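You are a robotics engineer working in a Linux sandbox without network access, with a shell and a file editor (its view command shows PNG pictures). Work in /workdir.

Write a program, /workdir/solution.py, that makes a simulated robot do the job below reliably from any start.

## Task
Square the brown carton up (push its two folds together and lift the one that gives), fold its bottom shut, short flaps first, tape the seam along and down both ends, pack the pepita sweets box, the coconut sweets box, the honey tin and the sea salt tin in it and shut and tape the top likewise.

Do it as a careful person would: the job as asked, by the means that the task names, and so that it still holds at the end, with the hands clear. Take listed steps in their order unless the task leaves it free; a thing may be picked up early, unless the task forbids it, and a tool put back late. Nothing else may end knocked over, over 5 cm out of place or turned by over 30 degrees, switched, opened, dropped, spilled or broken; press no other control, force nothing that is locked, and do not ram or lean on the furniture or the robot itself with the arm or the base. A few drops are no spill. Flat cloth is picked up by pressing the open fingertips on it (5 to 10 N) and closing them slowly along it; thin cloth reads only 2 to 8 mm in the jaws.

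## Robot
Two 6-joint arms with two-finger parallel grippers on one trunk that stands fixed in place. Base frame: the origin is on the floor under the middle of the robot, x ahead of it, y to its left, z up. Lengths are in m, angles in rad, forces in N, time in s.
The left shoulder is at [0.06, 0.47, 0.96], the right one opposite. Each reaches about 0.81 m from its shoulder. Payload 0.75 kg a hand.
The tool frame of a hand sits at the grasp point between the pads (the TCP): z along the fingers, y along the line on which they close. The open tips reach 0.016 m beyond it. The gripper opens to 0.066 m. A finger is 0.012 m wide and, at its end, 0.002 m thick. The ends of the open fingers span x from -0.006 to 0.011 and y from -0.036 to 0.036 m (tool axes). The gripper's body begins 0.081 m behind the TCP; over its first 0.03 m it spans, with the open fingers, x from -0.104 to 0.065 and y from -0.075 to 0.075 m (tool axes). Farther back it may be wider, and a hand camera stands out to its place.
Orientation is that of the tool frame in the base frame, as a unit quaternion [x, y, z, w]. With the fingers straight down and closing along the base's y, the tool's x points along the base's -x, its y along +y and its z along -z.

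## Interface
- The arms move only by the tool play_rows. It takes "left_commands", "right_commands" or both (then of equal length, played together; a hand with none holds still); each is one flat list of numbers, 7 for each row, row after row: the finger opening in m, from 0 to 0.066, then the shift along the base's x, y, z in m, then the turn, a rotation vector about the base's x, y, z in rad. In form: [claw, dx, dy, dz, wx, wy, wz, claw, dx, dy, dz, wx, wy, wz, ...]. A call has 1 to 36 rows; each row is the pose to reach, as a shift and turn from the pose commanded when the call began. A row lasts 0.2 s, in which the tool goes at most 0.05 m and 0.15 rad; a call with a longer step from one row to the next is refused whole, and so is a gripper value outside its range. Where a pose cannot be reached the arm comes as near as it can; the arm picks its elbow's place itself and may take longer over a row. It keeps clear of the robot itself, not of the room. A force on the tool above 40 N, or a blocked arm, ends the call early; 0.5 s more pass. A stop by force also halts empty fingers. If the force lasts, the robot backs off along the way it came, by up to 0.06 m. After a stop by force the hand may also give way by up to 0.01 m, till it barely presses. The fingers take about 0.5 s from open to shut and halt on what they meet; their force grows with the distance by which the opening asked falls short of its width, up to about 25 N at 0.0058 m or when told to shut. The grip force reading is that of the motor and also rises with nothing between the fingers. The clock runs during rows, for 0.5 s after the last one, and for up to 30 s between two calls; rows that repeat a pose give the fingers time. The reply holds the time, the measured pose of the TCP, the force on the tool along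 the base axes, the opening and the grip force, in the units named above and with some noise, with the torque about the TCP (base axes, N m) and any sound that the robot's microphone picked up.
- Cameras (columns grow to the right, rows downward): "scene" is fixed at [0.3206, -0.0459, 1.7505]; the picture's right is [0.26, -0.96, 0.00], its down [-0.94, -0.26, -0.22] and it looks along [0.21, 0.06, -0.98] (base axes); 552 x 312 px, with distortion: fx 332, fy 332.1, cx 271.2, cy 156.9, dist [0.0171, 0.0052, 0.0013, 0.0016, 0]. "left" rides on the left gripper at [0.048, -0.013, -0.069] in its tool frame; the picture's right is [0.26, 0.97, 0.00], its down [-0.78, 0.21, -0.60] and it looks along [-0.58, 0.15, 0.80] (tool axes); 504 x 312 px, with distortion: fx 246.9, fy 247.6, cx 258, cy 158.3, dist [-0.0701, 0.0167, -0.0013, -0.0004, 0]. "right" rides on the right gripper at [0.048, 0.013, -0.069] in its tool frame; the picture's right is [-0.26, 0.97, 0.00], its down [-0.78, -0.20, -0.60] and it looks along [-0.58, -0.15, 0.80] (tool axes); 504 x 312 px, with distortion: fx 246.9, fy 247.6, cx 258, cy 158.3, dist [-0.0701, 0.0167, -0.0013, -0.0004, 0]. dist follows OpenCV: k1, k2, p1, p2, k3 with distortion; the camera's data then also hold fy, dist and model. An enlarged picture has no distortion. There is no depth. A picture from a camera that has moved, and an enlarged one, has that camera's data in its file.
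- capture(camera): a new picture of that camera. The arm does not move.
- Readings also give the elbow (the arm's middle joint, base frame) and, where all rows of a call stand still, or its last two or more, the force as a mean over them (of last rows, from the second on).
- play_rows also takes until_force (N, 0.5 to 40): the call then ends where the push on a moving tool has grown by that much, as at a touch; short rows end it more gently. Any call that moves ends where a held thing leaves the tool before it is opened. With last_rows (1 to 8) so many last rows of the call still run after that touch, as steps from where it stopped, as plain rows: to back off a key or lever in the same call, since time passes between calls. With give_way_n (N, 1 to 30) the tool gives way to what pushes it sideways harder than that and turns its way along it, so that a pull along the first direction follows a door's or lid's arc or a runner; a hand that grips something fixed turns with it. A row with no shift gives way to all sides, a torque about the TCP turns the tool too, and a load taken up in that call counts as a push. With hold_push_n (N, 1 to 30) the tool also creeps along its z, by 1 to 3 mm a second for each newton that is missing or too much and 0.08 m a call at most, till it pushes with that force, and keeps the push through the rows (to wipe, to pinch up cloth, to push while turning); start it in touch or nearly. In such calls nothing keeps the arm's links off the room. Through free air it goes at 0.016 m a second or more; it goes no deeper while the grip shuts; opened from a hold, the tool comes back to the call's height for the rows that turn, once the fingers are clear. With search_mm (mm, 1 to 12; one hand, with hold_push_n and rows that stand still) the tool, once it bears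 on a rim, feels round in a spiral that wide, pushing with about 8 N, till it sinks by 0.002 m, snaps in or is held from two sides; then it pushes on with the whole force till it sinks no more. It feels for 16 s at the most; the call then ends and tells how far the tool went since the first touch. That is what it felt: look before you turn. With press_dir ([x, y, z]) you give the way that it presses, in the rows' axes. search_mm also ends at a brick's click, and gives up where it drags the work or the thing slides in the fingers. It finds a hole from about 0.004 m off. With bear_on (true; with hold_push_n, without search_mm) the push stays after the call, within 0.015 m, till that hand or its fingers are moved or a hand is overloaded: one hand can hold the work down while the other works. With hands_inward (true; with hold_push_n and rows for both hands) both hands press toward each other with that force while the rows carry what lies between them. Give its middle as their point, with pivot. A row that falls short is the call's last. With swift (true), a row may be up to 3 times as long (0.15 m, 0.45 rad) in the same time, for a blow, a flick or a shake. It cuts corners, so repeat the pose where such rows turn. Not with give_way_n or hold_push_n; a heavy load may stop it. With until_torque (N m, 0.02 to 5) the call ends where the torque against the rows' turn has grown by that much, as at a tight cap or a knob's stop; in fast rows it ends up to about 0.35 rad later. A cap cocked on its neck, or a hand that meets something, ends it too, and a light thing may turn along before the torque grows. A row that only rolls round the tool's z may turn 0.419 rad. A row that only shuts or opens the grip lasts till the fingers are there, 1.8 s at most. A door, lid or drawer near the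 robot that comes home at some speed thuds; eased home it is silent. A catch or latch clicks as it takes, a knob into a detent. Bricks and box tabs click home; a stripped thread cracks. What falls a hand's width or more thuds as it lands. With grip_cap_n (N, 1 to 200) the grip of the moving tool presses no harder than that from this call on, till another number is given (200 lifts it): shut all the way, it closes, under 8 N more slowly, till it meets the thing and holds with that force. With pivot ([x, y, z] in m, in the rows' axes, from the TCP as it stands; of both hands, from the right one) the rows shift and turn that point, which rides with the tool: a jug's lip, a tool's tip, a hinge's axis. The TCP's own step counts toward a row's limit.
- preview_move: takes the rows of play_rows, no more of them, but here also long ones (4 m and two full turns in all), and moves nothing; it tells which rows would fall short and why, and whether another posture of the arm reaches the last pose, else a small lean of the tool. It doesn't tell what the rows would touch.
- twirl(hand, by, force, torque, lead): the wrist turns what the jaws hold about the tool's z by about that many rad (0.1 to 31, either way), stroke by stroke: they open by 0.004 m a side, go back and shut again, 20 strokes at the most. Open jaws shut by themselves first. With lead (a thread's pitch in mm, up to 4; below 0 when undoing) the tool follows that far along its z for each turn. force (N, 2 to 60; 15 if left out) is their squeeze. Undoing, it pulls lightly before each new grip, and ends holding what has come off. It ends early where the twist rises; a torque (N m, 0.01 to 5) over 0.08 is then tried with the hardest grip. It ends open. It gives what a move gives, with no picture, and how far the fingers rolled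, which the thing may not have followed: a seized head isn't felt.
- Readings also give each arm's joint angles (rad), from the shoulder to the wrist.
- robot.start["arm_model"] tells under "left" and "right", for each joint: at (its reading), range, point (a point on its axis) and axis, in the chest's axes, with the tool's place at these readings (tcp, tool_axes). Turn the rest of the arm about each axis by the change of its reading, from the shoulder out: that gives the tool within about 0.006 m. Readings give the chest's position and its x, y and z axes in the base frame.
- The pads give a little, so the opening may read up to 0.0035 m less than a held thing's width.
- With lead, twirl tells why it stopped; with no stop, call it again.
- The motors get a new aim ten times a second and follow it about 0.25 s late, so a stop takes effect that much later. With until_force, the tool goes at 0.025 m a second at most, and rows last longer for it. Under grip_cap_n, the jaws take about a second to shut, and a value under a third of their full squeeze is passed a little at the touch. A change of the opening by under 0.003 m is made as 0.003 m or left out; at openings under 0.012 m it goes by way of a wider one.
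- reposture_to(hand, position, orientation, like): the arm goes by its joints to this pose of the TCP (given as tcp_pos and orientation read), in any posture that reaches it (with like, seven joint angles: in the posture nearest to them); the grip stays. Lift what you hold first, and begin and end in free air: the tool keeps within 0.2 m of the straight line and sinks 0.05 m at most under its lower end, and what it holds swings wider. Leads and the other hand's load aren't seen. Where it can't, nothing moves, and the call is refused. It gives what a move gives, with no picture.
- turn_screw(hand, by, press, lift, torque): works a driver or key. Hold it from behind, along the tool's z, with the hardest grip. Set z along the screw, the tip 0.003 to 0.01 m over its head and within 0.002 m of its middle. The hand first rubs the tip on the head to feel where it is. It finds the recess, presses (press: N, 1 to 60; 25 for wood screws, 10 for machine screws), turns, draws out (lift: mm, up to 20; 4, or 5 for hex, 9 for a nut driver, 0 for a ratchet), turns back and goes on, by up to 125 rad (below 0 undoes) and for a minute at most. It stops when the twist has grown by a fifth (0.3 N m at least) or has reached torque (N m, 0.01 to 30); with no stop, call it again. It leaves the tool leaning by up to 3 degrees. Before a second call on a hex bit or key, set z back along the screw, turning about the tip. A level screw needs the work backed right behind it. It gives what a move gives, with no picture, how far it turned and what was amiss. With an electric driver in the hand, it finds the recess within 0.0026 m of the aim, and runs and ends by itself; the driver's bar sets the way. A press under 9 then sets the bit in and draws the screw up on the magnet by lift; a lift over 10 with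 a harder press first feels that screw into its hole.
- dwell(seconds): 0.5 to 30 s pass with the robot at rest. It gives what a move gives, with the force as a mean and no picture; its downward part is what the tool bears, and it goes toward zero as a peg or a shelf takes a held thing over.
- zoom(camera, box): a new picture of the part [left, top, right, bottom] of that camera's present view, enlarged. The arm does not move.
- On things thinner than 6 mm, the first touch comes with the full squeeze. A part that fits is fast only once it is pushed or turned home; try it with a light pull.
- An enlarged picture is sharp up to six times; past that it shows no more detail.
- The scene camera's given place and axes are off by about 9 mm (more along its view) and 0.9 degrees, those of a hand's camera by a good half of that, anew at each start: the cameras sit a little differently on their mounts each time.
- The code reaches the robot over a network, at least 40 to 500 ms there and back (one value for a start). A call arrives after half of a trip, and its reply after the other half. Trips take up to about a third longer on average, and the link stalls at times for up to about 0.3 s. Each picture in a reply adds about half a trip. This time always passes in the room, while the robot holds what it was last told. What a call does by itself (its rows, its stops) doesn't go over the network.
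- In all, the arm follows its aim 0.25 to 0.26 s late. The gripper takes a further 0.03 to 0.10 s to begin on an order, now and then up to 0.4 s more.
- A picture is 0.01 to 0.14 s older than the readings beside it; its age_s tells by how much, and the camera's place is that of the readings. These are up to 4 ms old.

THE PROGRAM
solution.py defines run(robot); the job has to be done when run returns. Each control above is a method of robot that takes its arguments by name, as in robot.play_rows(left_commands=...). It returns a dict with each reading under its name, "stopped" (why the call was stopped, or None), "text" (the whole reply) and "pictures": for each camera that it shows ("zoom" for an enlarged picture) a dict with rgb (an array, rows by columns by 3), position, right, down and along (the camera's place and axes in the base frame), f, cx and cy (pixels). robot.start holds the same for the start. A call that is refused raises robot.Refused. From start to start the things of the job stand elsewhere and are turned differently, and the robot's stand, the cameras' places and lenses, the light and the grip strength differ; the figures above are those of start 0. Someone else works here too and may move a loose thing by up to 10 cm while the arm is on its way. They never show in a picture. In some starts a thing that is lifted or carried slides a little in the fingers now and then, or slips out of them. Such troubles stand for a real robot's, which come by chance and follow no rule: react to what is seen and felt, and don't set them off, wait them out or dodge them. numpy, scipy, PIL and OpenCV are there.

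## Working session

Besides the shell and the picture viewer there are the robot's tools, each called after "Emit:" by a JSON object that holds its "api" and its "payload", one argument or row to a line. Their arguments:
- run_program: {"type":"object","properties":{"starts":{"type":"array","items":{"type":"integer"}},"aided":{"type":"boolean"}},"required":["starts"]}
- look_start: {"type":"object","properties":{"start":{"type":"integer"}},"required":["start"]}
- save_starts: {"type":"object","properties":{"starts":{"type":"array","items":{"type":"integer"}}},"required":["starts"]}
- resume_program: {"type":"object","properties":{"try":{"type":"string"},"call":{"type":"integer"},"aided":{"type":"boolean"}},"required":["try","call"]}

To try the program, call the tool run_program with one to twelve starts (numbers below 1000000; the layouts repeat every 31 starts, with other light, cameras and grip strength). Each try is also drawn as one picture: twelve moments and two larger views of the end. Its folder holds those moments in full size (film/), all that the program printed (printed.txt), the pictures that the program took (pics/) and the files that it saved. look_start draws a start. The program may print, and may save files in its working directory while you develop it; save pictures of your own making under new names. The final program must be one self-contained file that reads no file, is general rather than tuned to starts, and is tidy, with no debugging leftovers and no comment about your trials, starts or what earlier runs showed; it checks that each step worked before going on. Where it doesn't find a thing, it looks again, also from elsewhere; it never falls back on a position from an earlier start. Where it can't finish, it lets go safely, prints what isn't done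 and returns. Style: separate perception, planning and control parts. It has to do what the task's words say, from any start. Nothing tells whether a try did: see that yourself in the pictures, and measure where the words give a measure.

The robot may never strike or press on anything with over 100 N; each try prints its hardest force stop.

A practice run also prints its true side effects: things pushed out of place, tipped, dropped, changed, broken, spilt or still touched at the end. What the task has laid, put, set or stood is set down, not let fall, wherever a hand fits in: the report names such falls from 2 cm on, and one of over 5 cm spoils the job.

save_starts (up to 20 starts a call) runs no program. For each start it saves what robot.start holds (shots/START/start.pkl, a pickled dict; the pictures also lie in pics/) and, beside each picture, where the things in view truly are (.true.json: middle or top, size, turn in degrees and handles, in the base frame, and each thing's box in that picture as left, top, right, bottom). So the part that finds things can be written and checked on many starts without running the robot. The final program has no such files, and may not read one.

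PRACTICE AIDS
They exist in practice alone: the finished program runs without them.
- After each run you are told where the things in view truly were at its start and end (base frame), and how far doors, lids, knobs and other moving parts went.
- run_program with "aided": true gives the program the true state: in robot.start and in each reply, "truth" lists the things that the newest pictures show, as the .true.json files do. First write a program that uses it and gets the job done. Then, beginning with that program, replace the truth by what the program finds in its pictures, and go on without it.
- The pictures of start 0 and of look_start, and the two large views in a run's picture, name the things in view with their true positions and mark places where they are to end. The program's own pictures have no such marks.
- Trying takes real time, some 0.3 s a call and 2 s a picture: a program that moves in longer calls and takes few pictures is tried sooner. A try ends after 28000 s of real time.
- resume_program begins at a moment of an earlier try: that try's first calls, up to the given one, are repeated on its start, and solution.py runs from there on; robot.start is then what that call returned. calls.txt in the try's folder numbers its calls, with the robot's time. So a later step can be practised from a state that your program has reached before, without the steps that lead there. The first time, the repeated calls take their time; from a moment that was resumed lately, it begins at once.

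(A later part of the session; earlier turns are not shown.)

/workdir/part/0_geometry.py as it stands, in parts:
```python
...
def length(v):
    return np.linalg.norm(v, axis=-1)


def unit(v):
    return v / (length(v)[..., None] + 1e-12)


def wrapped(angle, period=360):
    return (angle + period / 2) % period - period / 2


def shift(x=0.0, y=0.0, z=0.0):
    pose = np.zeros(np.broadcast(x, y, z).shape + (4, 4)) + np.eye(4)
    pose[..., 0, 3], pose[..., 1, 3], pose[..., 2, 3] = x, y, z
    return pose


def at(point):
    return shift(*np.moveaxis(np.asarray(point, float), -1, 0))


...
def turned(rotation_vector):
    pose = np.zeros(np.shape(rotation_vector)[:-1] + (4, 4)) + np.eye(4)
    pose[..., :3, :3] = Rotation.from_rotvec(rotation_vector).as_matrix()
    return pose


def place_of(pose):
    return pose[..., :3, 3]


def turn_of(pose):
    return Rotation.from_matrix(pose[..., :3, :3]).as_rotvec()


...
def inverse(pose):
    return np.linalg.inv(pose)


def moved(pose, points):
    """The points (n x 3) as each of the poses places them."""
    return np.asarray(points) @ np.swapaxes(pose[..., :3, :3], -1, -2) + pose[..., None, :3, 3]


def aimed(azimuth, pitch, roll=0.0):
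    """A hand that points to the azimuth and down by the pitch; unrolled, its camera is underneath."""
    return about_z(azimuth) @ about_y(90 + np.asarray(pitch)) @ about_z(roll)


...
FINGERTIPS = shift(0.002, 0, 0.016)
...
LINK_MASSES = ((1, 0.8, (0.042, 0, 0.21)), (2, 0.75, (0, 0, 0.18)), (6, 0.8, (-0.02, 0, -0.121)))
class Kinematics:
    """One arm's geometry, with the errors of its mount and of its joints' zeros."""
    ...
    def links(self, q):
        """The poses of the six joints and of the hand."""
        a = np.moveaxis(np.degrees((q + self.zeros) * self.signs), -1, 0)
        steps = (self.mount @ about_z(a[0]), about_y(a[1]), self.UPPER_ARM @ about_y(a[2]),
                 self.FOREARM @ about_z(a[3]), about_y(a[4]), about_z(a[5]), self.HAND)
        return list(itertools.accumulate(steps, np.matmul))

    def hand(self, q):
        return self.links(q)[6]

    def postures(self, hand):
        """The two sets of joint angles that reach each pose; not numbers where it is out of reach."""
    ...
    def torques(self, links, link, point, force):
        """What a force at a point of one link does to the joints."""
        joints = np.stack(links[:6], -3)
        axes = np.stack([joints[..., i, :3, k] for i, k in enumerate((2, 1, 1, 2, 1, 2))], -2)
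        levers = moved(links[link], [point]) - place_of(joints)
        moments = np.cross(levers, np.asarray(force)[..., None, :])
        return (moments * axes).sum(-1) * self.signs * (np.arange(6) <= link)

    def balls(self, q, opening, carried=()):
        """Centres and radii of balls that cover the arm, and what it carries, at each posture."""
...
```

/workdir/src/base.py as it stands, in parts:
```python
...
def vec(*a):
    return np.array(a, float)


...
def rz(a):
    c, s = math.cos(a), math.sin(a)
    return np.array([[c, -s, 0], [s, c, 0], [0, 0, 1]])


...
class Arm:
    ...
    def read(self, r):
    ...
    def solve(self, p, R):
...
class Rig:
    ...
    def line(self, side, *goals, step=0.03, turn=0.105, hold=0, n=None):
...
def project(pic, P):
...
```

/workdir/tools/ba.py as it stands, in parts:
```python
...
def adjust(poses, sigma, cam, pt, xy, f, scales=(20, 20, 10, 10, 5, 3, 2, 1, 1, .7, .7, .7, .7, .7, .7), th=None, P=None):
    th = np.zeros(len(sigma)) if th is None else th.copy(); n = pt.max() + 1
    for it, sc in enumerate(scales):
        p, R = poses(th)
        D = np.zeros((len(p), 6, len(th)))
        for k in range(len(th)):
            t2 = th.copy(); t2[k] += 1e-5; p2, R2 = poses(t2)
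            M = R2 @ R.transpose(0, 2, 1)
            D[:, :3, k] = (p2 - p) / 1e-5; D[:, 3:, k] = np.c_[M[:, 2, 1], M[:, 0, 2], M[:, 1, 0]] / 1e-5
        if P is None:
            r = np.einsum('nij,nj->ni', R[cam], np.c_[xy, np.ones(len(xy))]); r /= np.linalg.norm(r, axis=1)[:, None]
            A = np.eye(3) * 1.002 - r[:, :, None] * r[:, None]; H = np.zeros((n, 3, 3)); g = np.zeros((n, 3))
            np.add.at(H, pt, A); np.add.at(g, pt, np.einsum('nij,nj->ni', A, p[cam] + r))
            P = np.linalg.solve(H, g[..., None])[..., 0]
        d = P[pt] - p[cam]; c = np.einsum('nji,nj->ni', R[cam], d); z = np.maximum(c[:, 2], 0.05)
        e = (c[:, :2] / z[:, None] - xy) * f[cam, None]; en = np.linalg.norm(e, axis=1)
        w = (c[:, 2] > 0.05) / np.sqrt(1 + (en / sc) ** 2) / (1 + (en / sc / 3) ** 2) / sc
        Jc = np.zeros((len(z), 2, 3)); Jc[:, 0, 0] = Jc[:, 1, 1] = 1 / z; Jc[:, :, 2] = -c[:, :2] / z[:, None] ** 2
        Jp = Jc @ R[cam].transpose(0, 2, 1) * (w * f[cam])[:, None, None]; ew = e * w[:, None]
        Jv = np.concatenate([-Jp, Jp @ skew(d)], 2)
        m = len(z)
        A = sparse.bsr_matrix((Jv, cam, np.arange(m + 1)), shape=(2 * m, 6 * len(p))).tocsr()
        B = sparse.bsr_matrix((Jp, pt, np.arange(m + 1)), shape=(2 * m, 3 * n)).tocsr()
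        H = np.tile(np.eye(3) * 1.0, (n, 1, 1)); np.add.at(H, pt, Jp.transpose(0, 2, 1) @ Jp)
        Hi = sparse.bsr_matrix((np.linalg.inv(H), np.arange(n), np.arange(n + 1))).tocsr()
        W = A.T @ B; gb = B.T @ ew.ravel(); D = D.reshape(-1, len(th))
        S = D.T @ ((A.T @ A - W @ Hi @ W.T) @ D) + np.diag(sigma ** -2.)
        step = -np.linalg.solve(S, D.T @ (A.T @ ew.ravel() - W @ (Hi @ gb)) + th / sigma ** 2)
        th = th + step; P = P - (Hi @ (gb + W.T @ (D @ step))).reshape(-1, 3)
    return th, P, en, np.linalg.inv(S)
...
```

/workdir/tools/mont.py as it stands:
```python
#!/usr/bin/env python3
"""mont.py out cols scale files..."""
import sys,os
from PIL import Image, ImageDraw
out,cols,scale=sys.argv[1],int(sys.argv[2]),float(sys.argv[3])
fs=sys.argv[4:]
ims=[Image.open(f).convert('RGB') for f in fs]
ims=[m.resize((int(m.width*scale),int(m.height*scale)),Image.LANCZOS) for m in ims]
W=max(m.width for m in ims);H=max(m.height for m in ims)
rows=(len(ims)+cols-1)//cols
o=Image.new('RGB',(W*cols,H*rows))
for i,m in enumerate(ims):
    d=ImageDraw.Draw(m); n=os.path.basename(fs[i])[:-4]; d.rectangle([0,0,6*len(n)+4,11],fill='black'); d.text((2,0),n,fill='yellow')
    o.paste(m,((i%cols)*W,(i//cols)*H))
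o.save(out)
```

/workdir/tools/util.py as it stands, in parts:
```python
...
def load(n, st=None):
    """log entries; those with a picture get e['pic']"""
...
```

```bash
cd /workdir && cat > /tmp/t.py <<'EOF'
import pickle
exec(open('/workdir/part/0_geometry.py').read())
np.set_printoptions(precision=2, suppress=True, linewidth=200)
for run in ('046_start2','046_start9','046_start12'):
    log=pickle.load(open('/workdir/runs/%s/log.pkl'%run,'rb'))
    for s in ('left','right'):
        K=Kinematics(s); D=[];G=[];T=[];H=[]
        for e in log[3:]:
            if 'left_tcp_pos' not in e or 'cmd' not in e: continue
            q=np.delete(e[s+'_joint angles'],2); L=K.links(q)
            if abs(q[4])<0.5: continue
            g=sum(K.torques(L,k,p,-Z*9.81*m) for k,m,p in LINK_MASSES)
            ax=np.array([L[i][:3,k] for i,k in enumerate((2,1,1,2,1,2))])*K.signs[:,None]
            t=K.torques(L,6,(-0.002,0,-0.016),e[s+'_wrist_force'])+ax@e[s+'_ft_torque']
            C=at(e['cmd'][s][1]); C[:3,:3]=e['cmd'][s][2]
            qc=min(K.postures(C@FINGERTIPS),key=lambda v:abs(v-q).sum())
            if not abs(qc-q).max()<0.06: continue
            D.append(qc-q);G.append(g);T.append(t);H.append(e['cmd'][s][6])
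        D,G,T,H=map(np.array,(D,G,T,H)); print(run,s,len(D))
        for j in range(6):
            A=np.c_[np.ones(len(D)),G[:,j],H[:,j]]
            a=np.linalg.lstsq(A,D[:,j]*1e3,rcond=None)[0]; b=np.linalg.lstsq(A,T[:,j],rcond=None)[0]
            r1,r2=D[:,j]*1e3-A@a,T[:,j]-A@b
            print('  j',j,'lag',a,'sd %.1f'%r1.std(),' torque',b,'sd %.2f'%r2.std(),'corr %.2f'%np.corrcoef(r1,r2)[0,1])
EOF
python3 /tmp/t.py
```

```text
046_start2 left 47
  j 0 lag [ 5.55  0.   -6.59] sd 8.3  torque [0.02 0.   0.02] sd 0.24 corr 0.11
  j 1 lag [-23.56   3.22  10.21] sd 15.4  torque [-0.06  0.03 -0.02] sd 0.25 corr -0.02
  j 2 lag [-31.8   16.09  22.18] sd 15.9  torque [-0.17  0.11 -0.38] sd 0.28 corr 0.42
  j 3 lag [-10.9  -12.07   7.99] sd 15.9  torque [-0.01 -0.02 -0.04] sd 0.12 corr -0.20
  j 4 lag [-32.41 -23.27  13.17] sd 13.5  torque [0.02 0.11 0.05] sd 0.26 corr 0.26
  j 5 lag [   2.83 -239.31   17.42] sd 17.6  torque [ 0.01 -0.08 -0.01] sd 0.02 corr -0.07
046_start2 right 64
  j 0 lag [ 6.97  0.   -0.04] sd 9.9  torque [-0.    0.   -0.07] sd 0.28 corr -0.08
  j 1 lag [16.44 -3.73 12.89] sd 6.3  torque [0.01 0.01 0.03] sd 0.30 corr -0.01
  j 2 lag [-21.46   6.92   8.28] sd 12.4  torque [ 0.06  0.05 -0.48] sd 0.31 corr -0.06
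  j 3 lag [-14.69  -3.79  12.86] sd 15.9  torque [ 0.03  0.06 -0.04] sd 0.11 corr 0.01
  j 4 lag [  0.67 -32.75   3.  ] sd 10.0  torque [ 0.17 -0.3   0.08] sd 0.37 corr -0.01
  j 5 lag [  10.48 -229.43   -0.68] sd 12.8  torque [-0.   -0.05 -0.02] sd 0.02 corr -0.04
046_start9 left 59
  j 0 lag [-2.98  0.   11.91] sd 10.2  torque [-0.08  0.   -0.07] sd 0.20 corr -0.06
  j 1 lag [-0.83  0.32 17.3 ] sd 12.0  torque [-0.24  0.06 -0.18] sd 0.24 corr 0.11
  j 2 lag [-70.53  22.85  24.71] sd 12.4  torque [-0.3   0.14 -0.31] sd 0.28 corr 0.33
  j 3 lag [ 4.71 18.67 21.64] sd 17.7  torque [ 0.03 -0.05 -0.02] sd 0.11 corr -0.09
  j 4 lag [ -8.77 -56.54  -3.39] sd 17.3  torque [ 0.04 -0.09  0.03] sd 0.26 corr 0.36
  j 5 lag [  -0.2  -217.43   -4.89] sd 14.2  torque [ 0.   -0.08 -0.02] sd 0.02 corr -0.13
046_start9 right 60
  j 0 lag [13.57  0.   -7.54] sd 7.9  torque [-0.  0. -0.] sd 0.23 corr 0.32
  j 1 lag [11.05 -1.24 12.9 ] sd 8.8  torque [-0.08  0.03 -0.06] sd 0.19 corr -0.15
  j 2 lag [-28.8    8.17   6.45] sd 12.4  torque [-0.85  0.29 -0.4 ] sd 0.30 corr 0.13
  j 3 lag [-20.     6.6    6.39] sd 14.6  torque [ 0.01  0.02 -0.04] sd 0.11 corr -0.11
  j 4 lag [-11.84  -2.24  -1.61] sd 13.3  torque [ 0.12 -0.15  0.07] sd 0.29 corr -0.18
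  j 5 lag [  21.23 -274.76    0.54] sd 11.8  torque [-0.   -0.1  -0.02] sd 0.02 corr -0.09
046_start12 left 58
  j 0 lag [-1.76  0.    4.32] sd 6.3  torque [ 0.04  0.   -0.  ] sd 0.18 corr -0.15
  j 1 lag [21.52 -4.77 15.54] sd 9.7  torque [-0.47  0.11 -0.29] sd 0.19 corr 0.21
  j 2 lag [ 37.26 -10.19   1.62] sd 11.9  torque [-0.26  0.12 -0.31] sd 0.24 corr -0.54
  j 3 lag [  0.23 -17.66   1.91] sd 8.7  torque [ 0.02 -0.04 -0.01] sd 0.09 corr -0.19
  j 4 lag [-12.25   0.33   2.41] sd 10.8  torque [ 0.05 -0.09 -0.  ] sd 0.22 corr 0.31
  j 5 lag [ -4.58 -98.14   4.06] sd 10.1  torque [ 0.01  0.06 -0.02] sd 0.02 corr 0.09
046_start12 right 63
  j 0 lag [ 8.73  0.   -1.51] sd 9.8  torque [-0.1   0.   -0.08] sd 0.19 corr 0.07
  j 1 lag [ 0.28 -1.32  6.52] sd 8.3  torque [-0.21  0.05 -0.16] sd 0.25 corr -0.04
  j 2 lag [-24.1    6.32  15.97] sd 12.3  torque [-0.58  0.21 -0.43] sd 0.32 corr 0.40
  j 3 lag [-17.82 -20.39   3.04] sd 13.4  torque [0.01 0.04 0.04] sd 0.12 corr 0.10
  j 4 lag [ -4.01 -13.16   5.16] sd 10.1  torque [-0.01  0.08  0.08] sd 0.29 corr -0.11
  j 5 lag [  13.43 -120.88   -0.76] sd 11.5  torque [-0.01  0.08 -0.01] sd 0.03 corr -0.20
```

```bash
cd /workdir && cat > /tmp/t.py <<'EOF'
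exec(open('/workdir/tools/util.py').read())
names=['table','brown carton','parts board','pepita sweets box','coconut sweets box','honey tin','sea salt tin','hub','roll','handle']
rows=[]
for st in range(20):
    S=pickle.load(open('/workdir/shots/%d/start.pkl'%st,'rb'))
    T={}
    for c in ('left','right','scene'):
        T.update({t['name']:t for t in json.load(open('/workdir/shots/%d/pics/000_%s.true.json'%(st,c)))['things']})
    for c in ('scene','left'):
        pic=S['pictures'][c]; hsv=cv2.cvtColor(pic['rgb'].astype(np.float32)/255,cv2.COLOR_RGB2HSV); line='%2d %s '%(st,c[0])
        for n in names:
            t=T.get({'table':'brown carton','hub':'red tape gun','roll':'red tape gun','handle':'red tape gun'}.get(n,n))
            txt=' '*12
            if t:
                o=vec(*t['centre'][:2],t['foot_top_z'][1]); R=rz(math.radians(t['yaw'])); g=np.random.uniform(-1,1,(80,3))*[1,1,0]
                P={'table':g*0.02+[0,0.17,0],'hub':g*0.015+[.038,.0095,0],'roll':g/np.linalg.norm(g,axis=1)[:,None]*.046+[.038,.0095,-.004],'handle':g*[.04,.005,0]+[-.09,-.018,-.016],'parts board':g*0.012}.get(n,g*t['size']*0.3)
                uv=np.round(project(pic,o+P@R.T)).astype(int); ok=(uv>=0).all(1)&(uv<pic['rgb'].shape[1::-1]).all(1)
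                h=hsv[uv[ok,1],uv[ok,0]]; h=h[(h[:,1]>0.2)|(h[:,2]>0.5)]
                if len(h)>40:
                    h[:,0]=(h[:,0]+90)%360-90; m=np.median(h,0); txt='%4d %2d %3d|'%(m[0],min(99,m[1]*100),m[2]*100)
            line+=txt
        print(line.rstrip())
print(names); print({k:v for k,v in S['pictures']['left'].items() if k!='rgb'})
EOF
python3 /tmp/t.py; ls runs/016_start3/pics runs/017_start3/pics | tr '\n' ' '; tools/mont.py /tmp/a.png 3 1 runs/016_start3/pics/00[1-3]*.png $(ls runs/017_start3/pics/*.png | grep -v 000_ | head -3) $(ls runs/036_start3/pics/*.png | tail -1) $(ls runs/042_start3/pics/*.png | tail -1) $(ls runs/045_start3/pics/*.png | tail -1)
```

```text
 0 s  111 15  53|  31 47  44|  29 50  45|  79 36  57|  -1 40  47|  41 77  71|
 0 l               31 47  42|  30 50  49|  84 40  54|  -4 54  47|  42 79  70| 214 53  52|
 1 s                                       59 50  42|   8 54  39|  36 69  48|  29 51  43|  28 82  34|  67 26  29|  75 24  28|
 1 l
 2 s   19  0 100|  39 39  99|  34 27  66|  60 20 100|  15  2 100|  59 51 100| 196 31  99|
 2 l                           34 45  36|  93 36  60| -12 23  72|  44 72  41| 213 56  56|
 3 s  117 15  53|  33 44  43|  31 50  39|  86 37  55|  -4 27  73|  43 76  70| 213 49  54|   4 71  57|  30 68  57| 112 15  63|
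 3 l               34 41  49|  91 39  54|  89 37  62|  -7 28  68|  34 50  55| 212 54  58|
 4 s   88 17  56|  29 49  48|  29 53  50|  61 36  45|   2 42  61|  39 67  54| 214 48  56|   5 53  34|
 4 l                           30 51  52|  81 38  61|  -4 48  55|  42 76  75| 214 51  57|
 5 s   82 21  51|  30 52  46|              49 34  14|  10 32  50|  40 81  68|               5 72  57|  28 73  56|
 5 l   39 26   9|  33 50  49|  32 54  42|  79 41  60|   3 29  80|  42 63  72| 211 48  51|
 6 s  103 16  50|  31 47  45|              69 35  59|   0 27  63|  40 65  77| 214 49  60|
 6 l                           31 50  40|  89 30  57|  -7 32  65|  42 70  76| 214 50  55|
 7 s   81 21  73|  31 51  54|              68 42  68|              37 70  69|
 7 l   86 20  60|              27 55  48|  32 55  57|  87 19  61|  82 20  66|  28 51  59|
 8 s   90 19  51|  31 49  51|  31 54  50|  78 36  75|   8 29  77|  39 52  21| 211 46  59|   6 74  49|  27 71  49|
 8 l                           30 50  51|  85 37  65|  -5 65  48|  43 75  84| 212 51  63|
 9 s                                       81 39  48|  -1 48  44|  41 74  64| 214 50  49|
 9 l
10 s  125 14  54|  32 43  43|  32 48  42|  88 36  52|  -6 49  45|  43 75  69| 215 53  54|
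10 l                           31 50  43|  82 35  63|  -6 28  79|  42 75  76| 214 52  60|
11 s               33 44  44|  32 48  47|  84 36  57|  -5 24  78|             213 53  57|
11 l                           31 51  43|  82 40  43|  -5 52  38|  42 73  67| 214 52  51|
12 s               29 48  38|  30 55  38|  77 41  47|   0 40  63|  41 82  69| 214 52  48|
12 l   95  1  58|              33 51  43|  85 38  63|  -7 45  48|  43 79  78|  42 28  10|
13 s  117 11  73|  29 43  58|  29 41  54|  80 35  74|   0 51  60|  42 76  96|
13 l               32 41  45|  31 47  49|  90 34  65| -11 59  56|  44 74  79| 214 57  69|
14 s                                       77 41  70|   3 35  81|  41 76  90| 210 44  61|
14 l
15 s   97 18  64|  32 49  48|                           7 29  32|  41 67  52|
15 l   39 26   9|              30 56  44|  75 40  58|   3 31  78|  40 78  73| 212 43  52|
16 s                           42 48  38|  83 37  63|  -5 27  81|  43 78  77| 213 54  61|   4 74  58|  29 73  54|   4 72  58|
16 l                           80 39  65|  80 40  68|  -4 30  92|  42 80  87| 212 53  68|
17 s   82 22  52|  31 52  47|  30 55  45|  71 44  46|   3 38  67|  41 81  78| 213 44  34|
17 l   29 29  10|              30 57  34|  71 42  52|  30 38  12|  39 80  69| 213 45  40|
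18 s   94 17  56|  29 48  45|  30 53  49|  75 37  60|  -1 31  76|  38 67  31| 214 49  56|
18 l                           30 51  52|  80 38  66|  -3 34  74|  42 77  81|
19 s  115 17  66|  36 44  49|                           2 37  64|  45 76  83| 210 52  63|   6 68  56|  33 70  62|
19 l                           34 47  47|  90 36  67|  -7 61  41|  45 74  77| 211 53  60|
['table', 'brown carton', 'parts board', 'pepita sweets box', 'coconut sweets box', 'honey tin', 'sea salt tin', 'hub', 'roll', 'handle']
{'position': array([0.3013, 0.0424, 1.0793]), 'right': array([-0.2513,  0.9676,  0.0227]), 'down': array([0.7847, 0.1899, 0.5899]), 'along': array([ 0.5666,  0.1661, -0.8071]), 'f': 246.9, 'cx': 258.0, 'cy': 158.3, 'fy': 247.6, 'dist': array([-0.0701,  0.0167, -0.0013, -0.0004,  0.    ]), 'model': 'radial', 'age_s': 0.03}
runs/016_start3/pics: 000_left.json 000_left.png 000_right.json 000_right.png 000_scene.json 000_scene.png 003_zoom.json 003_zoom.png  runs/017_start3/pics: 000_left.json 000_left.png 000_right.json 000_right.png 000_scene.json 000_scene.png 003_zoom.json 003_zoom.png 006_right.json 006_right.png 007_right.json 007_right.png 008_zoom.json 008_zoom.png 010_right.json 010_right.png 017_right.json 017_right.png 024_right.json 024_right.png 
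```

View /tmp/a.png

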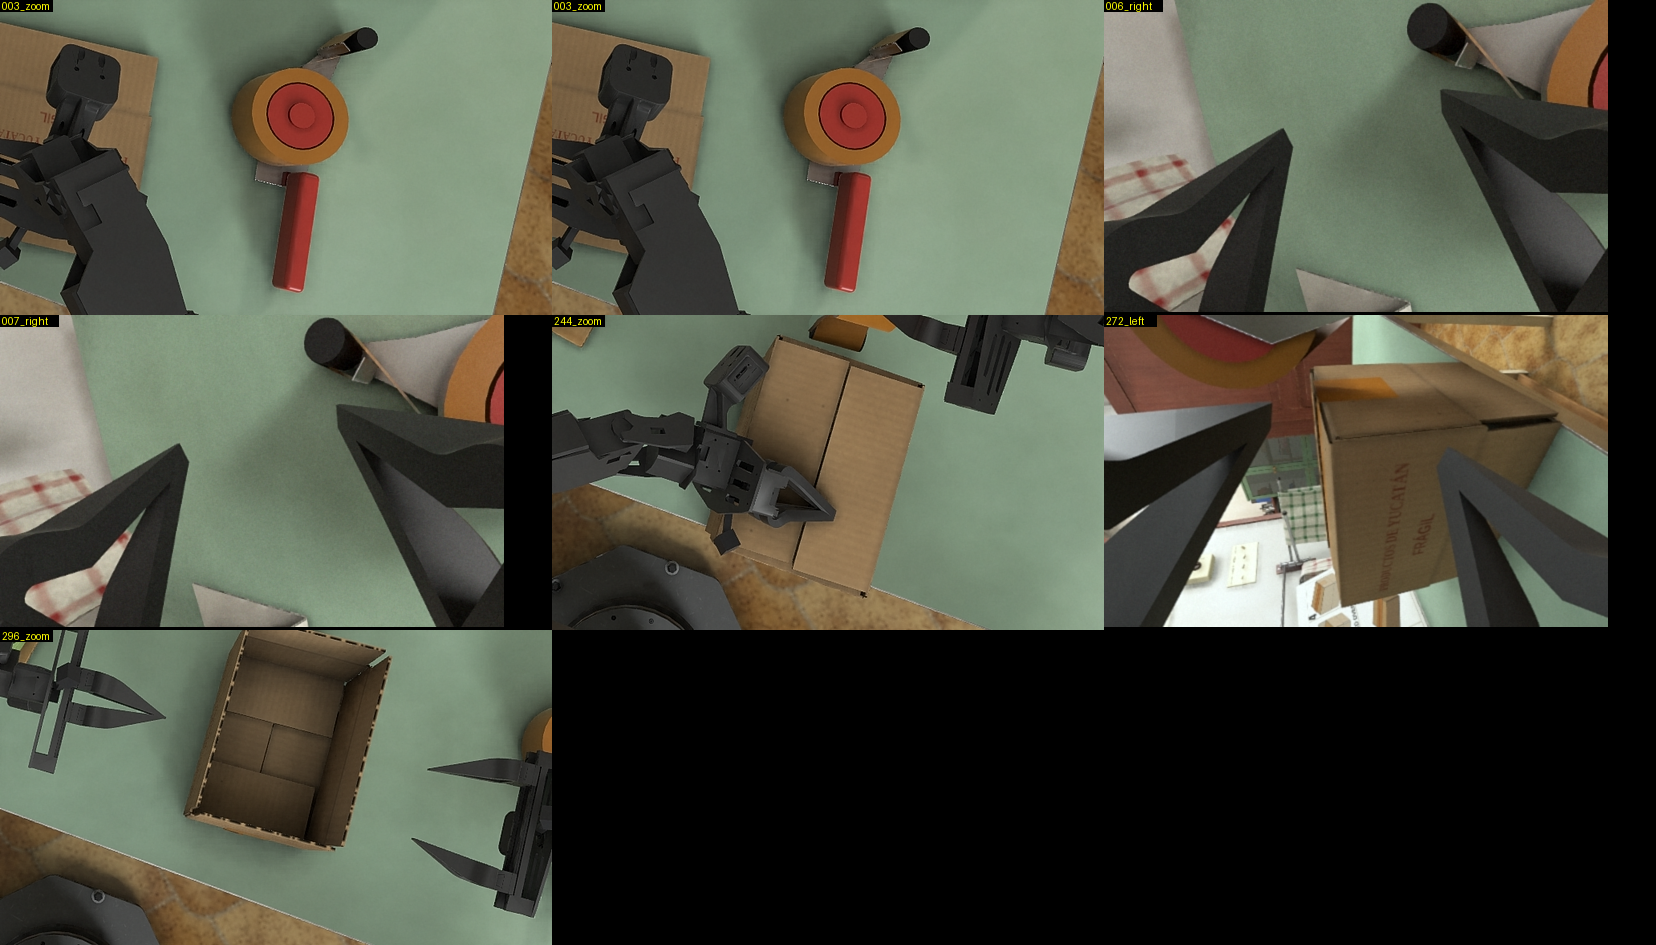

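```bash
cd /workdir && cat > part/1_perception.py <<'EOF'
# ======================================================================================================
# Perception: pictures
# ======================================================================================================

# Each colour's range of hue, of saturation and of brightness.
COLOURS = {
    'card': ((20, 44), (0.28, 0.75), (0.03, 1.1)),
    'tape': ((20, 40), (0.61, 1.1), (0.1, 1.1)),
    'yellow': ((36, 54), (0.6, 1.1), (0.2, 1.1)),
    'lime': ((58, 110), (0.28, 1.1), (0.1, 1.1)),
    'blue': ((190, 235), (0.25, 1.1), (0.1, 1.1)),
    'pink': ((-30, 16), (0.16, 1.1), (0.1, 1.1)),
    'red': ((-12, 15), (0.45, 1.1), (0.1, 1.1)),
    'black': ((-200, 200), (-1, 2), (-1, 0.24)),
    'table': ((62, 170), (0.05, 0.34), (0.14, 1.1)),
}


def within(value, low, high, softness):
    return np.clip(np.minimum(value - low, high - value) / softness + 0.5, 0, 1)


class View:
    """A picture with its camera's pose, and what stood in front of the things when it was taken."""

    def __init__(self, picture, camera, joints=None):
        self.camera, self.joints = camera, joints
        self.rgb = np.ascontiguousarray(picture['rgb'], np.uint8)
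        self.size = vec(self.rgb.shape[1], self.rgb.shape[0])
        self.focal = vec(picture['f'], picture.get('fy') or picture['f'])
        self.middle = vec(picture['cx'], picture['cy'])
        self.distortion = np.zeros(5) if picture.get('dist') is None else vec(*picture['dist'])
        self.told_pose = at(picture['position'])
        axes = np.column_stack([picture['right'], picture['down'], picture['along']])
        self.told_pose[:3, :3] = Rotation.from_matrix(axes).as_matrix()
        self.pose = self.told_pose
        self.balls = np.zeros((0, 3)), np.zeros(0)
        self.screens = []
        self.smooth = cv2.GaussianBlur(self.rgb.astype(np.float32) / 255, (0, 0), 0.7)
        self._colours = {}

    @property
    def eye(self):
        return place_of(self.pose)

    def pixels(self, points):
        local = (points - self.eye) @ self.pose[:3, :3]
        x, y = np.moveaxis(local[..., :2] / np.maximum(local[..., 2:], 1e-4), -1, 0).clip(-9, 9)
        k1, k2, p1, p2, _ = self.distortion
        r2 = np.minimum(x * x + y * y, 2.5)
        gain = 1 + k1 * r2 + k2 * r2 * r2 + 2 * p1 * y + 2 * p2 * x
        return np.stack([x * gain + p2 * r2, y * gain + p1 * r2], -1) * self.focal + self.middle

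    def slopes(self, pixels):
        """The directions of the pixels' rays, as x / z and y / z in the camera's axes."""
        lens = np.eye(3)
        lens[:2, :2], lens[:2, 2] = np.diag(self.focal), self.middle
        return cv2.undistortPoints(np.asarray(pixels, float)[:, None], lens, self.distortion)[:, 0]

    def sees(self, points):
        """Whether each point is in the picture and not behind the robot or a screen."""
        pixels = self.pixels(points)
        rays = points - self.eye
        seen = ((pixels > 2) & (pixels < self.size - 3)).all(-1) & (rays @ self.pose[:3, 2] > 0.02)
        centres, radii = self.balls[0] - self.eye, self.balls[1] * 1.15
        apart = length(centres) > radii + 0.012
        centres, radii = centres[apart], radii[apart]
        along = unit(rays) @ centres.T
        crossed = (length(centres) ** 2 - along ** 2 < radii ** 2) & (along > 0) & (along < length(rays)[:, None])
        for solid, pose in self.screens:
            seen &= ~(solid.entry(pose, self.eye, points) < 1)
        return seen & ~crossed.any(1)

    def colour(self, name):
        """How well each pixel has the colour, from 0 to 1. Overexposed ones are judged leniently."""
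        if name not in self._colours:
            hue, saturation, brightness = cv2.split(cv2.cvtColor(self.smooth, cv2.COLOR_RGB2HSV))
            hues, saturations, brightnesses = COLOURS[name]
            glare = within(brightness, 0.985, 2, 0.02)
            leeway = np.ptp(hues) / 2 + (0 if name == 'table' else 20) * glare
            self._colours[name] = (within(wrapped(hue - np.mean(hues)), -leeway, leeway, 5)
                                   * within(saturation * (1 + 0.6 * glare), saturations[0], 9, 0.07)
                                   * within(saturation, -9, saturations[1], 0.07)
                                   * within(brightness, *brightnesses, 0.06)).astype(np.float32)
        return self._colours[name]


def sampled(image, pixels):
    return cv2.remap(image, pixels.astype(np.float32), None, cv2.INTER_LINEAR, borderMode=cv2.BORDER_REPLICATE)


# ======================================================================================================
# Perception: where the arms and the cameras truly are
# ======================================================================================================

class Calibration:
    """The errors of both arms and of all three cameras, found from pictures of the same marks."""

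    ARM = [0.015] * 3 + [0.05] * 3 + [0.002] * 3 + [0.007] * 3
    HAND_CAMERA = [0.004, 0.004, 0.007] + [0.006] * 3
    SPREAD = np.array((ARM + HAND_CAMERA) * 2 + [0.012] * 3 + [0.015] * 3)
    FIRST = {'left': 0, 'right': 18, 'scene': 24}

    def __init__(self, errors=np.zeros(42), levelling=np.eye(4)):
        self.errors, self.levelling = errors, levelling

    def arm(self, side):
        kinematics = Kinematics(side, self.errors[self.FIRST[side]:][:12])
        kinematics.mount = self.levelling @ kinematics.mount
        return kinematics

    def camera_poses(self, views):
        poses = np.array([view.told_pose for view in views])
        for camera in {view.camera for view in views}:
            own = [i for i, view in enumerate(views) if view.camera == camera]
            error = self.errors[self.FIRST[camera] + 12:][:6]
            carrier = self.levelling
            if camera != 'scene':
                q = np.array([views[i].joints for i in own])
                carrier = self.arm(camera).hand(q) @ inverse(Kinematics(camera).hand(q))
            poses[own] = carrier @ poses[own] @ at(error[:3]) @ turned(error[3:])
        return poses


def marks_in(view):
    """Distinct spots of a picture, away from the dark robot: their rays' slopes and their looks."""
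    grey = (255 * (cv2.cvtColor(view.rgb, cv2.COLOR_RGB2GRAY) / 255) ** 0.7).astype(np.uint8)
    dark = ((view.smooth.max(2) < 0.36) & (np.ptp(view.smooth, axis=2) < 0.06)).astype(np.uint8)
    dark = cv2.dilate(cv2.erode(dark, np.ones((9, 9))), np.ones((19, 19)))
    spots, looks = cv2.SIFT_create(1200, contrastThreshold=0.02).detectAndCompute(grey, 1 - dark)
    if len(spots) < 2:
        return np.zeros((2, 2)), np.zeros((2, 128))
    return view.slopes(np.array([spot.pt for spot in spots]) - 0.25), np.sqrt(looks / looks.sum(1, keepdims=True))


def paired(view_a, marks_a, view_b, marks_b):
    """The marks that two pictures share, as pairs of their numbers."""
    likeness = marks_a[1] @ marks_b[1].T
    best = likeness.argmax(1)
    second, first = np.partition(likeness, -2, axis=1)[:, -2:].T
    a = np.flatnonzero((likeness.argmax(0)[best] == np.arange(len(best))) & (1 - first < 0.64 * (1 - second)))
    rays = [unit(np.c_[slopes, np.ones(len(a))] @ view.pose[:3, :3].T)
            for view, slopes in ((view_a, marks_a[0][a]), (view_b, marks_b[0][best[a]]))]
    a = a[np.abs(np.cross(*rays) @ unit(view_b.eye - view_a.eye)) < 0.15]
    if len(a) >= 12 and length(view_b.eye - view_a.eye) > 0.01:
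        _, fits = cv2.findEssentialMat(marks_a[0][a], marks_b[0][best[a]], np.eye(3), cv2.USAC_MAGSAC, 0.999, 0.005)
        if fits is not None and fits.sum() >= 12:
            return np.c_[a, best[a]][fits[:, 0] > 0]
    return np.zeros((0, 2), int)


def sightings(views):
    """For each sighting of a mark that three or more pictures show: the picture, the mark and the slopes."""
    marks = [marks_in(view) for view in views]
    first = np.cumsum([0] + [len(slopes) for slopes, _ in marks])
    picture = np.repeat(np.arange(len(views)), np.diff(first))
    pairs = [paired(views[i], marks[i], views[j], marks[j]) + first[[i, j]]
             for i, j in itertools.combinations(range(len(views)), 2)]
    mark, members = np.arange(first[-1]), {}
    for i, j in np.vstack(sorted(pairs, key=len, reverse=True)):
        one, other = members.get(mark[i], {picture[i]: i}), members.get(mark[j], {picture[j]: j})
        if not one.keys() & other.keys():
            mark[list(other.values())] = mark[i]
            members[mark[i]] = {**one, **other}
    kept = np.bincount(mark)[mark] >= 3
    return picture[kept], np.unique(mark[kept], return_inverse=True)[1], np.vstack([s for s, _ in marks])[kept]


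def summed_by(index, values):
    sums = np.zeros((index.max() + 1,) + values.shape[1:])
    np.add.at(sums, index, values)
    return sums


def block_rows(blocks, columns, count):
    """A sparse matrix with one block in each block row."""
    shape = len(blocks) * blocks.shape[1], count * blocks.shape[2]
    return sparse.bsr_matrix((blocks, columns, np.arange(len(blocks) + 1)), shape=shape).tocsr()


def camera_rates(errors, views):
    """The cameras' poses, and how they shift and turn with each of the errors."""
    poses = Calibration(errors).camera_poses(views)
    nudged = np.array([Calibration(errors + step).camera_poses(views) for step in np.eye(len(errors)) * 1e-5])
    spin = (nudged @ inverse(poses))[..., (2, 0, 1), (1, 2, 0)]
    return poses, np.concatenate([place_of(nudged - poses), spin], -1).reshape(len(errors), -1).T / 1e-5


def calibrated(views):
    """Bundle adjustment. Gives the calibration, the well seen marks, and the largest doubt about a joint."""
    picture, mark, slopes = sightings(views)
    if len(mark) < 300:
        return Calibration(), np.zeros((0, 3)), math.inf
    focal = np.array([view.focal[0] for view in views])[picture]
    errors, count, prior = np.zeros(42), mark.max() + 1, Calibration.SPREAD ** -2.0
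    poses = Calibration().camera_poses(views)[picture]
    rays = unit(np.einsum('nij,nj->ni', poses[:, :3, :3], np.c_[slopes, np.ones(len(mark))]))
    across = 1.002 * np.eye(3) - rays[:, :, None] * rays[:, None]
    points = np.linalg.solve(summed_by(mark, across), summed_by(mark, across @ (place_of(poses) + rays)[..., None]))
    points = points[..., 0]
    for scale in (20, 20, 10, 10, 5, 3, 2, 1, 1, 0.7, 0.7, 0.7, 0.7):
        poses, rates = camera_rates(errors, views)
        to_camera = np.swapaxes(poses[picture, :3, :3], 1, 2)
        rays = points[mark] - place_of(poses)[picture]
        local = np.einsum('nij,nj->ni', to_camera, rays)
        depth = np.maximum(local[:, 2:], 0.05)
        miss = local[:, :2] / depth - slopes
        off = length(miss) * focal / scale
        weight = (local[:, 2] > 0.05) * focal / scale / np.sqrt(1 + off ** 2) / (1 + (off / 3) ** 2)
        by_point = to_camera[:, :2] - (local[:, :2] / depth)[..., None] * to_camera[:, 2:]
        by_point *= (weight[:, None] / depth)[..., None]
        by_pose = block_rows(np.concatenate([-by_point, np.cross(by_point, rays[:, None])], 2), picture, len(views))
        doubts = np.linalg.inv(np.eye(3) + summed_by(mark, np.swapaxes(by_point, 1, 2) @ by_point))
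        by_point, give = block_rows(by_point, mark, count), block_rows(doubts, np.arange(count), count)
        miss = (miss * weight[:, None]).ravel()
        mixed, pull = by_pose.T @ by_point, by_point.T @ miss
        firmness = rates.T @ ((by_pose.T @ by_pose - mixed @ give @ mixed.T) @ rates) + np.diag(prior)
        step = -np.linalg.solve(firmness, rates.T @ (by_pose.T @ miss - mixed @ (give @ pull)) + errors * prior)
        errors = errors + step
        points = points - (give @ (pull + mixed.T @ (rates @ step))).reshape(-1, 3)
    points = points[(np.trace(doubts, axis1=1, axis2=2) < 0.012 ** 2) & (summed_by(mark, off < 1.5) >= 3)]
    levelling = levelling_by_floor(points)
    doubt = np.sqrt(np.diag(np.linalg.inv(firmness)))[np.r_[3:6, 21:24]].max()
    return Calibration(errors, levelling), moved(levelling, points), doubt


def levelling_by_floor(points):
    """The small turn about the robot's chest that makes the marks on the floor lie level."""
    floor = points[np.abs(points[:, 2]) < 0.04]
    terms, slope = np.c_[floor[:, :2], np.ones(len(floor))], np.zeros(3)
    for scale in (0.03, 0.015, 0.008, 0.005, 0.005):
        weighted = terms.T / (1 + ((terms @ slope - floor[:, 2]) / scale) ** 2) ** 2
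        slope = np.linalg.solve(weighted @ terms + np.diag([1, 1, 0.01]), weighted @ floor[:, 2])
    return shift(z=0.96) @ turned(vec(-slope[1], slope[0], 0)) @ shift(z=-0.96)


EOF
cat > tools/lib.py <<'EOF'
import glob, json, pickle, os, sys, time
for _f in sorted(glob.glob('/workdir/part/*.py')):
    exec(compile(open(_f).read(), _f, 'exec'))
np.set_printoptions(precision=4, suppress=True, linewidth=200)
def rundir(n, st=None): return glob.glob('/workdir/runs/%03d_%s' % (n, '*' if st is None else 'start%d' % st))[0]
def save(path, ims, cols=3):
    h, w = max(i.shape[0] for i in ims), max(i.shape[1] for i in ims)
    ims = [np.pad(i, [(0, h - i.shape[0]), (0, w - i.shape[1]), (0, 0)]) for i in ims]
    ims += [ims[0] * 0] * (-len(ims) % cols)
    cv2.imwrite(path, np.vstack([np.hstack(ims[i:i + cols]) for i in range(0, len(ims), cols)])[:, :, ::-1])
EOF
cat > /tmp/t.py <<'EOF'
exec(open('/workdir/tools/lib.py').read())
rng=np.random.default_rng(0)
tests=np.array([shift(x,y,0.8)@aimed(az,p,r) for x in (.35,.5) for y in (-.1,0) for az,p,r in ((0,40,0),(0,90,0),(-60,45,90),(60,60,-90))])
for st in (3,2,9,12):
    V=[View(v['pic'],v['side'],v.get('q')) for v in pickle.load(open('/tmp/ba%d.pkl'%st,'rb'))[0]]
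    t=time.time(); full,P,d=calibrated(V); print(st,len(P),'doubt %.4f'%d,'t %.0f'%(time.time()-t),'level',turn_of(full.levelling)*1e3,'floor',np.median(P[abs(P[:,2])<.03,2]),(abs(P[:,2])<.03).sum())
    for s in ('left','right'): print('   ',np.round(full.errors[full.FIRST[s]:][:18]*1e3).astype(int))
    pickle.dump((full.errors,full.levelling,P),open('/tmp/cal%d.pkl'%st,'wb'))
    for n in (7,7,10,10):
        sub=[v for v in V if v.camera=='scene']
        for s in ('left','right'):
            own=[v for v in V if v.camera==s]; sub+=[own[i] for i in rng.permutation(len(own))[:n]]
        c,P,d=calibrated(sub); E=[]
        for s in ('left','right'):
            q=full.arm(s).postures(tests).reshape(-1,6); q=q[np.isfinite(q).all(1)]
            E.append(place_of(c.arm(s).hand(q)-full.arm(s).hand(q))*1e3)
        E.append((moved(c.camera_poses(sub[:1])[0]@inverse(full.camera_poses(sub[:1])[0]),place_of(tests))-place_of(tests))*1e3)
        m=np.vstack(E[:2]).mean(0)
        print('  ',n,len(P),'doubt %.4f'%d,'common',m.round(1),'rms',[np.sqrt(((e-m)**2).mean(0)).round(1) for e in E])
EOF
timeout 550 python3 /tmp/t.py
```

```text
3 1151 doubt 0.0058 t 12 level [-0.2153 -0.5461  0.    ] floor -0.0027123749564951657 27
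    [ -11    7   -3   56   14 -100    0    1    0    0   -1    2    2    1    4    9   -3    1]
    [ -9   2   2  13  38 -35   0  -1   0   2   2  -2   0   2  -7  -3   0   2]
   7 368 doubt 0.0060 common [-0.6 -0.1  0.6] rms [array([0.1, 0.6, 0.3]), array([0.1, 0.4, 0.2]), array([0.4, 0.1, 1.7])]
   7 323 doubt 0.0060 common [1.6 3.  0.2] rms [array([2.5, 0.9, 1.4]), array([1.8, 1. , 1.1]), array([2.9, 1. , 1. ])]
   10 454 doubt 0.0060 common [ 0.1  0.2 -0. ] rms [array([0.2, 0.4, 0.3]), array([0.1, 0.2, 0.2]), array([0.2, 0.4, 0.2])]
   10 473 doubt 0.0060 common [-0.3  0.1 -0.3] rms [array([0.1, 0.2, 0.2]), array([0.1, 0.1, 0.1]), array([0.1, 0. , 0.9])]
2 958 doubt 0.0058 t 11 level [-2.0685  1.2651  0.    ] floor 0.0010813607237081403 18
    [-13  -5 -10   1  44  27   1   2   0   2   8   3   1  -5   5   3   8   4]
    [  1  11  -9  47 -43  -1   0  -2   0   5  -5   0   0  -2 -15  -3   1  -9]
   7 288 doubt 0.0061 common [-0.2  3.3  1.3] rms [array([2.3, 2. , 2.6]), array([1.6, 1.4, 1.7]), array([0.9, 0.9, 1.3])]
   7 255 doubt 0.0060 common [2.2 1.5 1.6] rms [array([0.9, 1.4, 1. ]), array([0.6, 1. , 0.6]), array([4.3, 0.9, 4.2])]
   10 419 doubt 0.0060 common [1.5 0.9 1.2] rms [array([1.1, 1.6, 0.9]), array([0.7, 1.1, 0.7]), array([0.8, 1.4, 1.8])]
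   10 432 doubt 0.0060 common [ 0.  -0.2  0.4] rms [array([1.1, 0.5, 0.4]), array([0.9, 0.7, 0.4]), array([0.6, 0.4, 1.9])]
9 1088 doubt 0.0057 t 12 level [ 1.8927 -0.5715  0.    ] floor -0.00044015488524042903 86
    [-6  0  2 -1  5 -3  1  1  0  1 -2  1  1  1 -7  2  1 -2]
    [  0  -7   1  31 -32 -27  -1  -1   0   1   6   0   4  -7   5   2  -4   7]
   7 284 doubt 0.0061 common [-0.3 -1.6 -0.8] rms [array([0.3, 0.6, 1.6]), array([0.3, 0.5, 1.1]), array([0.3, 1.2, 6.3])]
   7 397 doubt 0.0060 common [ 2.  -0.4 -0.2] rms [array([1.2, 0.7, 0.3]), array([0.9, 0.7, 0.3]), array([1.9, 0.3, 5.8])]
   10 434 doubt 0.0060 common [ 0.3 -0.5  0.4] rms [array([0.6, 0.3, 0.5]), array([0.4, 0.2, 0.4]), array([0.8, 0.5, 1.9])]
   10 470 doubt 0.0060 common [-0.4  0.4 -0.1] rms [array([0.4, 0.8, 0.5]), array([0.3, 0.6, 0.3]), array([0.3, 0.7, 2.3])]
12 1091 doubt 0.0056 t 12 level [-0.1002 -0.1462  0.    ] floor 0.000980646166887581 6
    [ -7  -7  -5  31   4   8   0   0   0  -2   9   1  -2   4 -11   1   1   1]
    [  8   5   4 -35 -11   1   0   0   0  -2  -6   2  -2   5  -1   4  -1   2]
   7 379 doubt 0.0060 common [-0.6  0.1 -0.1] rms [array([0.6, 0.4, 0.4]), array([0.4, 0.4, 0.3]), array([0.8, 0.7, 1.6])]
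   7 294 doubt 0.0060 common [0.1 0.3 0.4] rms [array([0.3, 0.1, 0.3]), array([0.2, 0.1, 0.2]), array([1. , 1. , 0.4])]
   10 506 doubt 0.0059 common [-0.1  0.1 -0.3] rms [array([0.2, 0.1, 0.2]), array([0.1, 0.1, 0.1]), array([0.2, 0. , 1.2])]
   10 538 doubt 0.0059 common [ 0.   0.3 -0.2] rms [array([0.3, 0.2, 0.2]), array([0.2, 0.2, 0.1]), array([0.5, 0.3, 0.9])]
```

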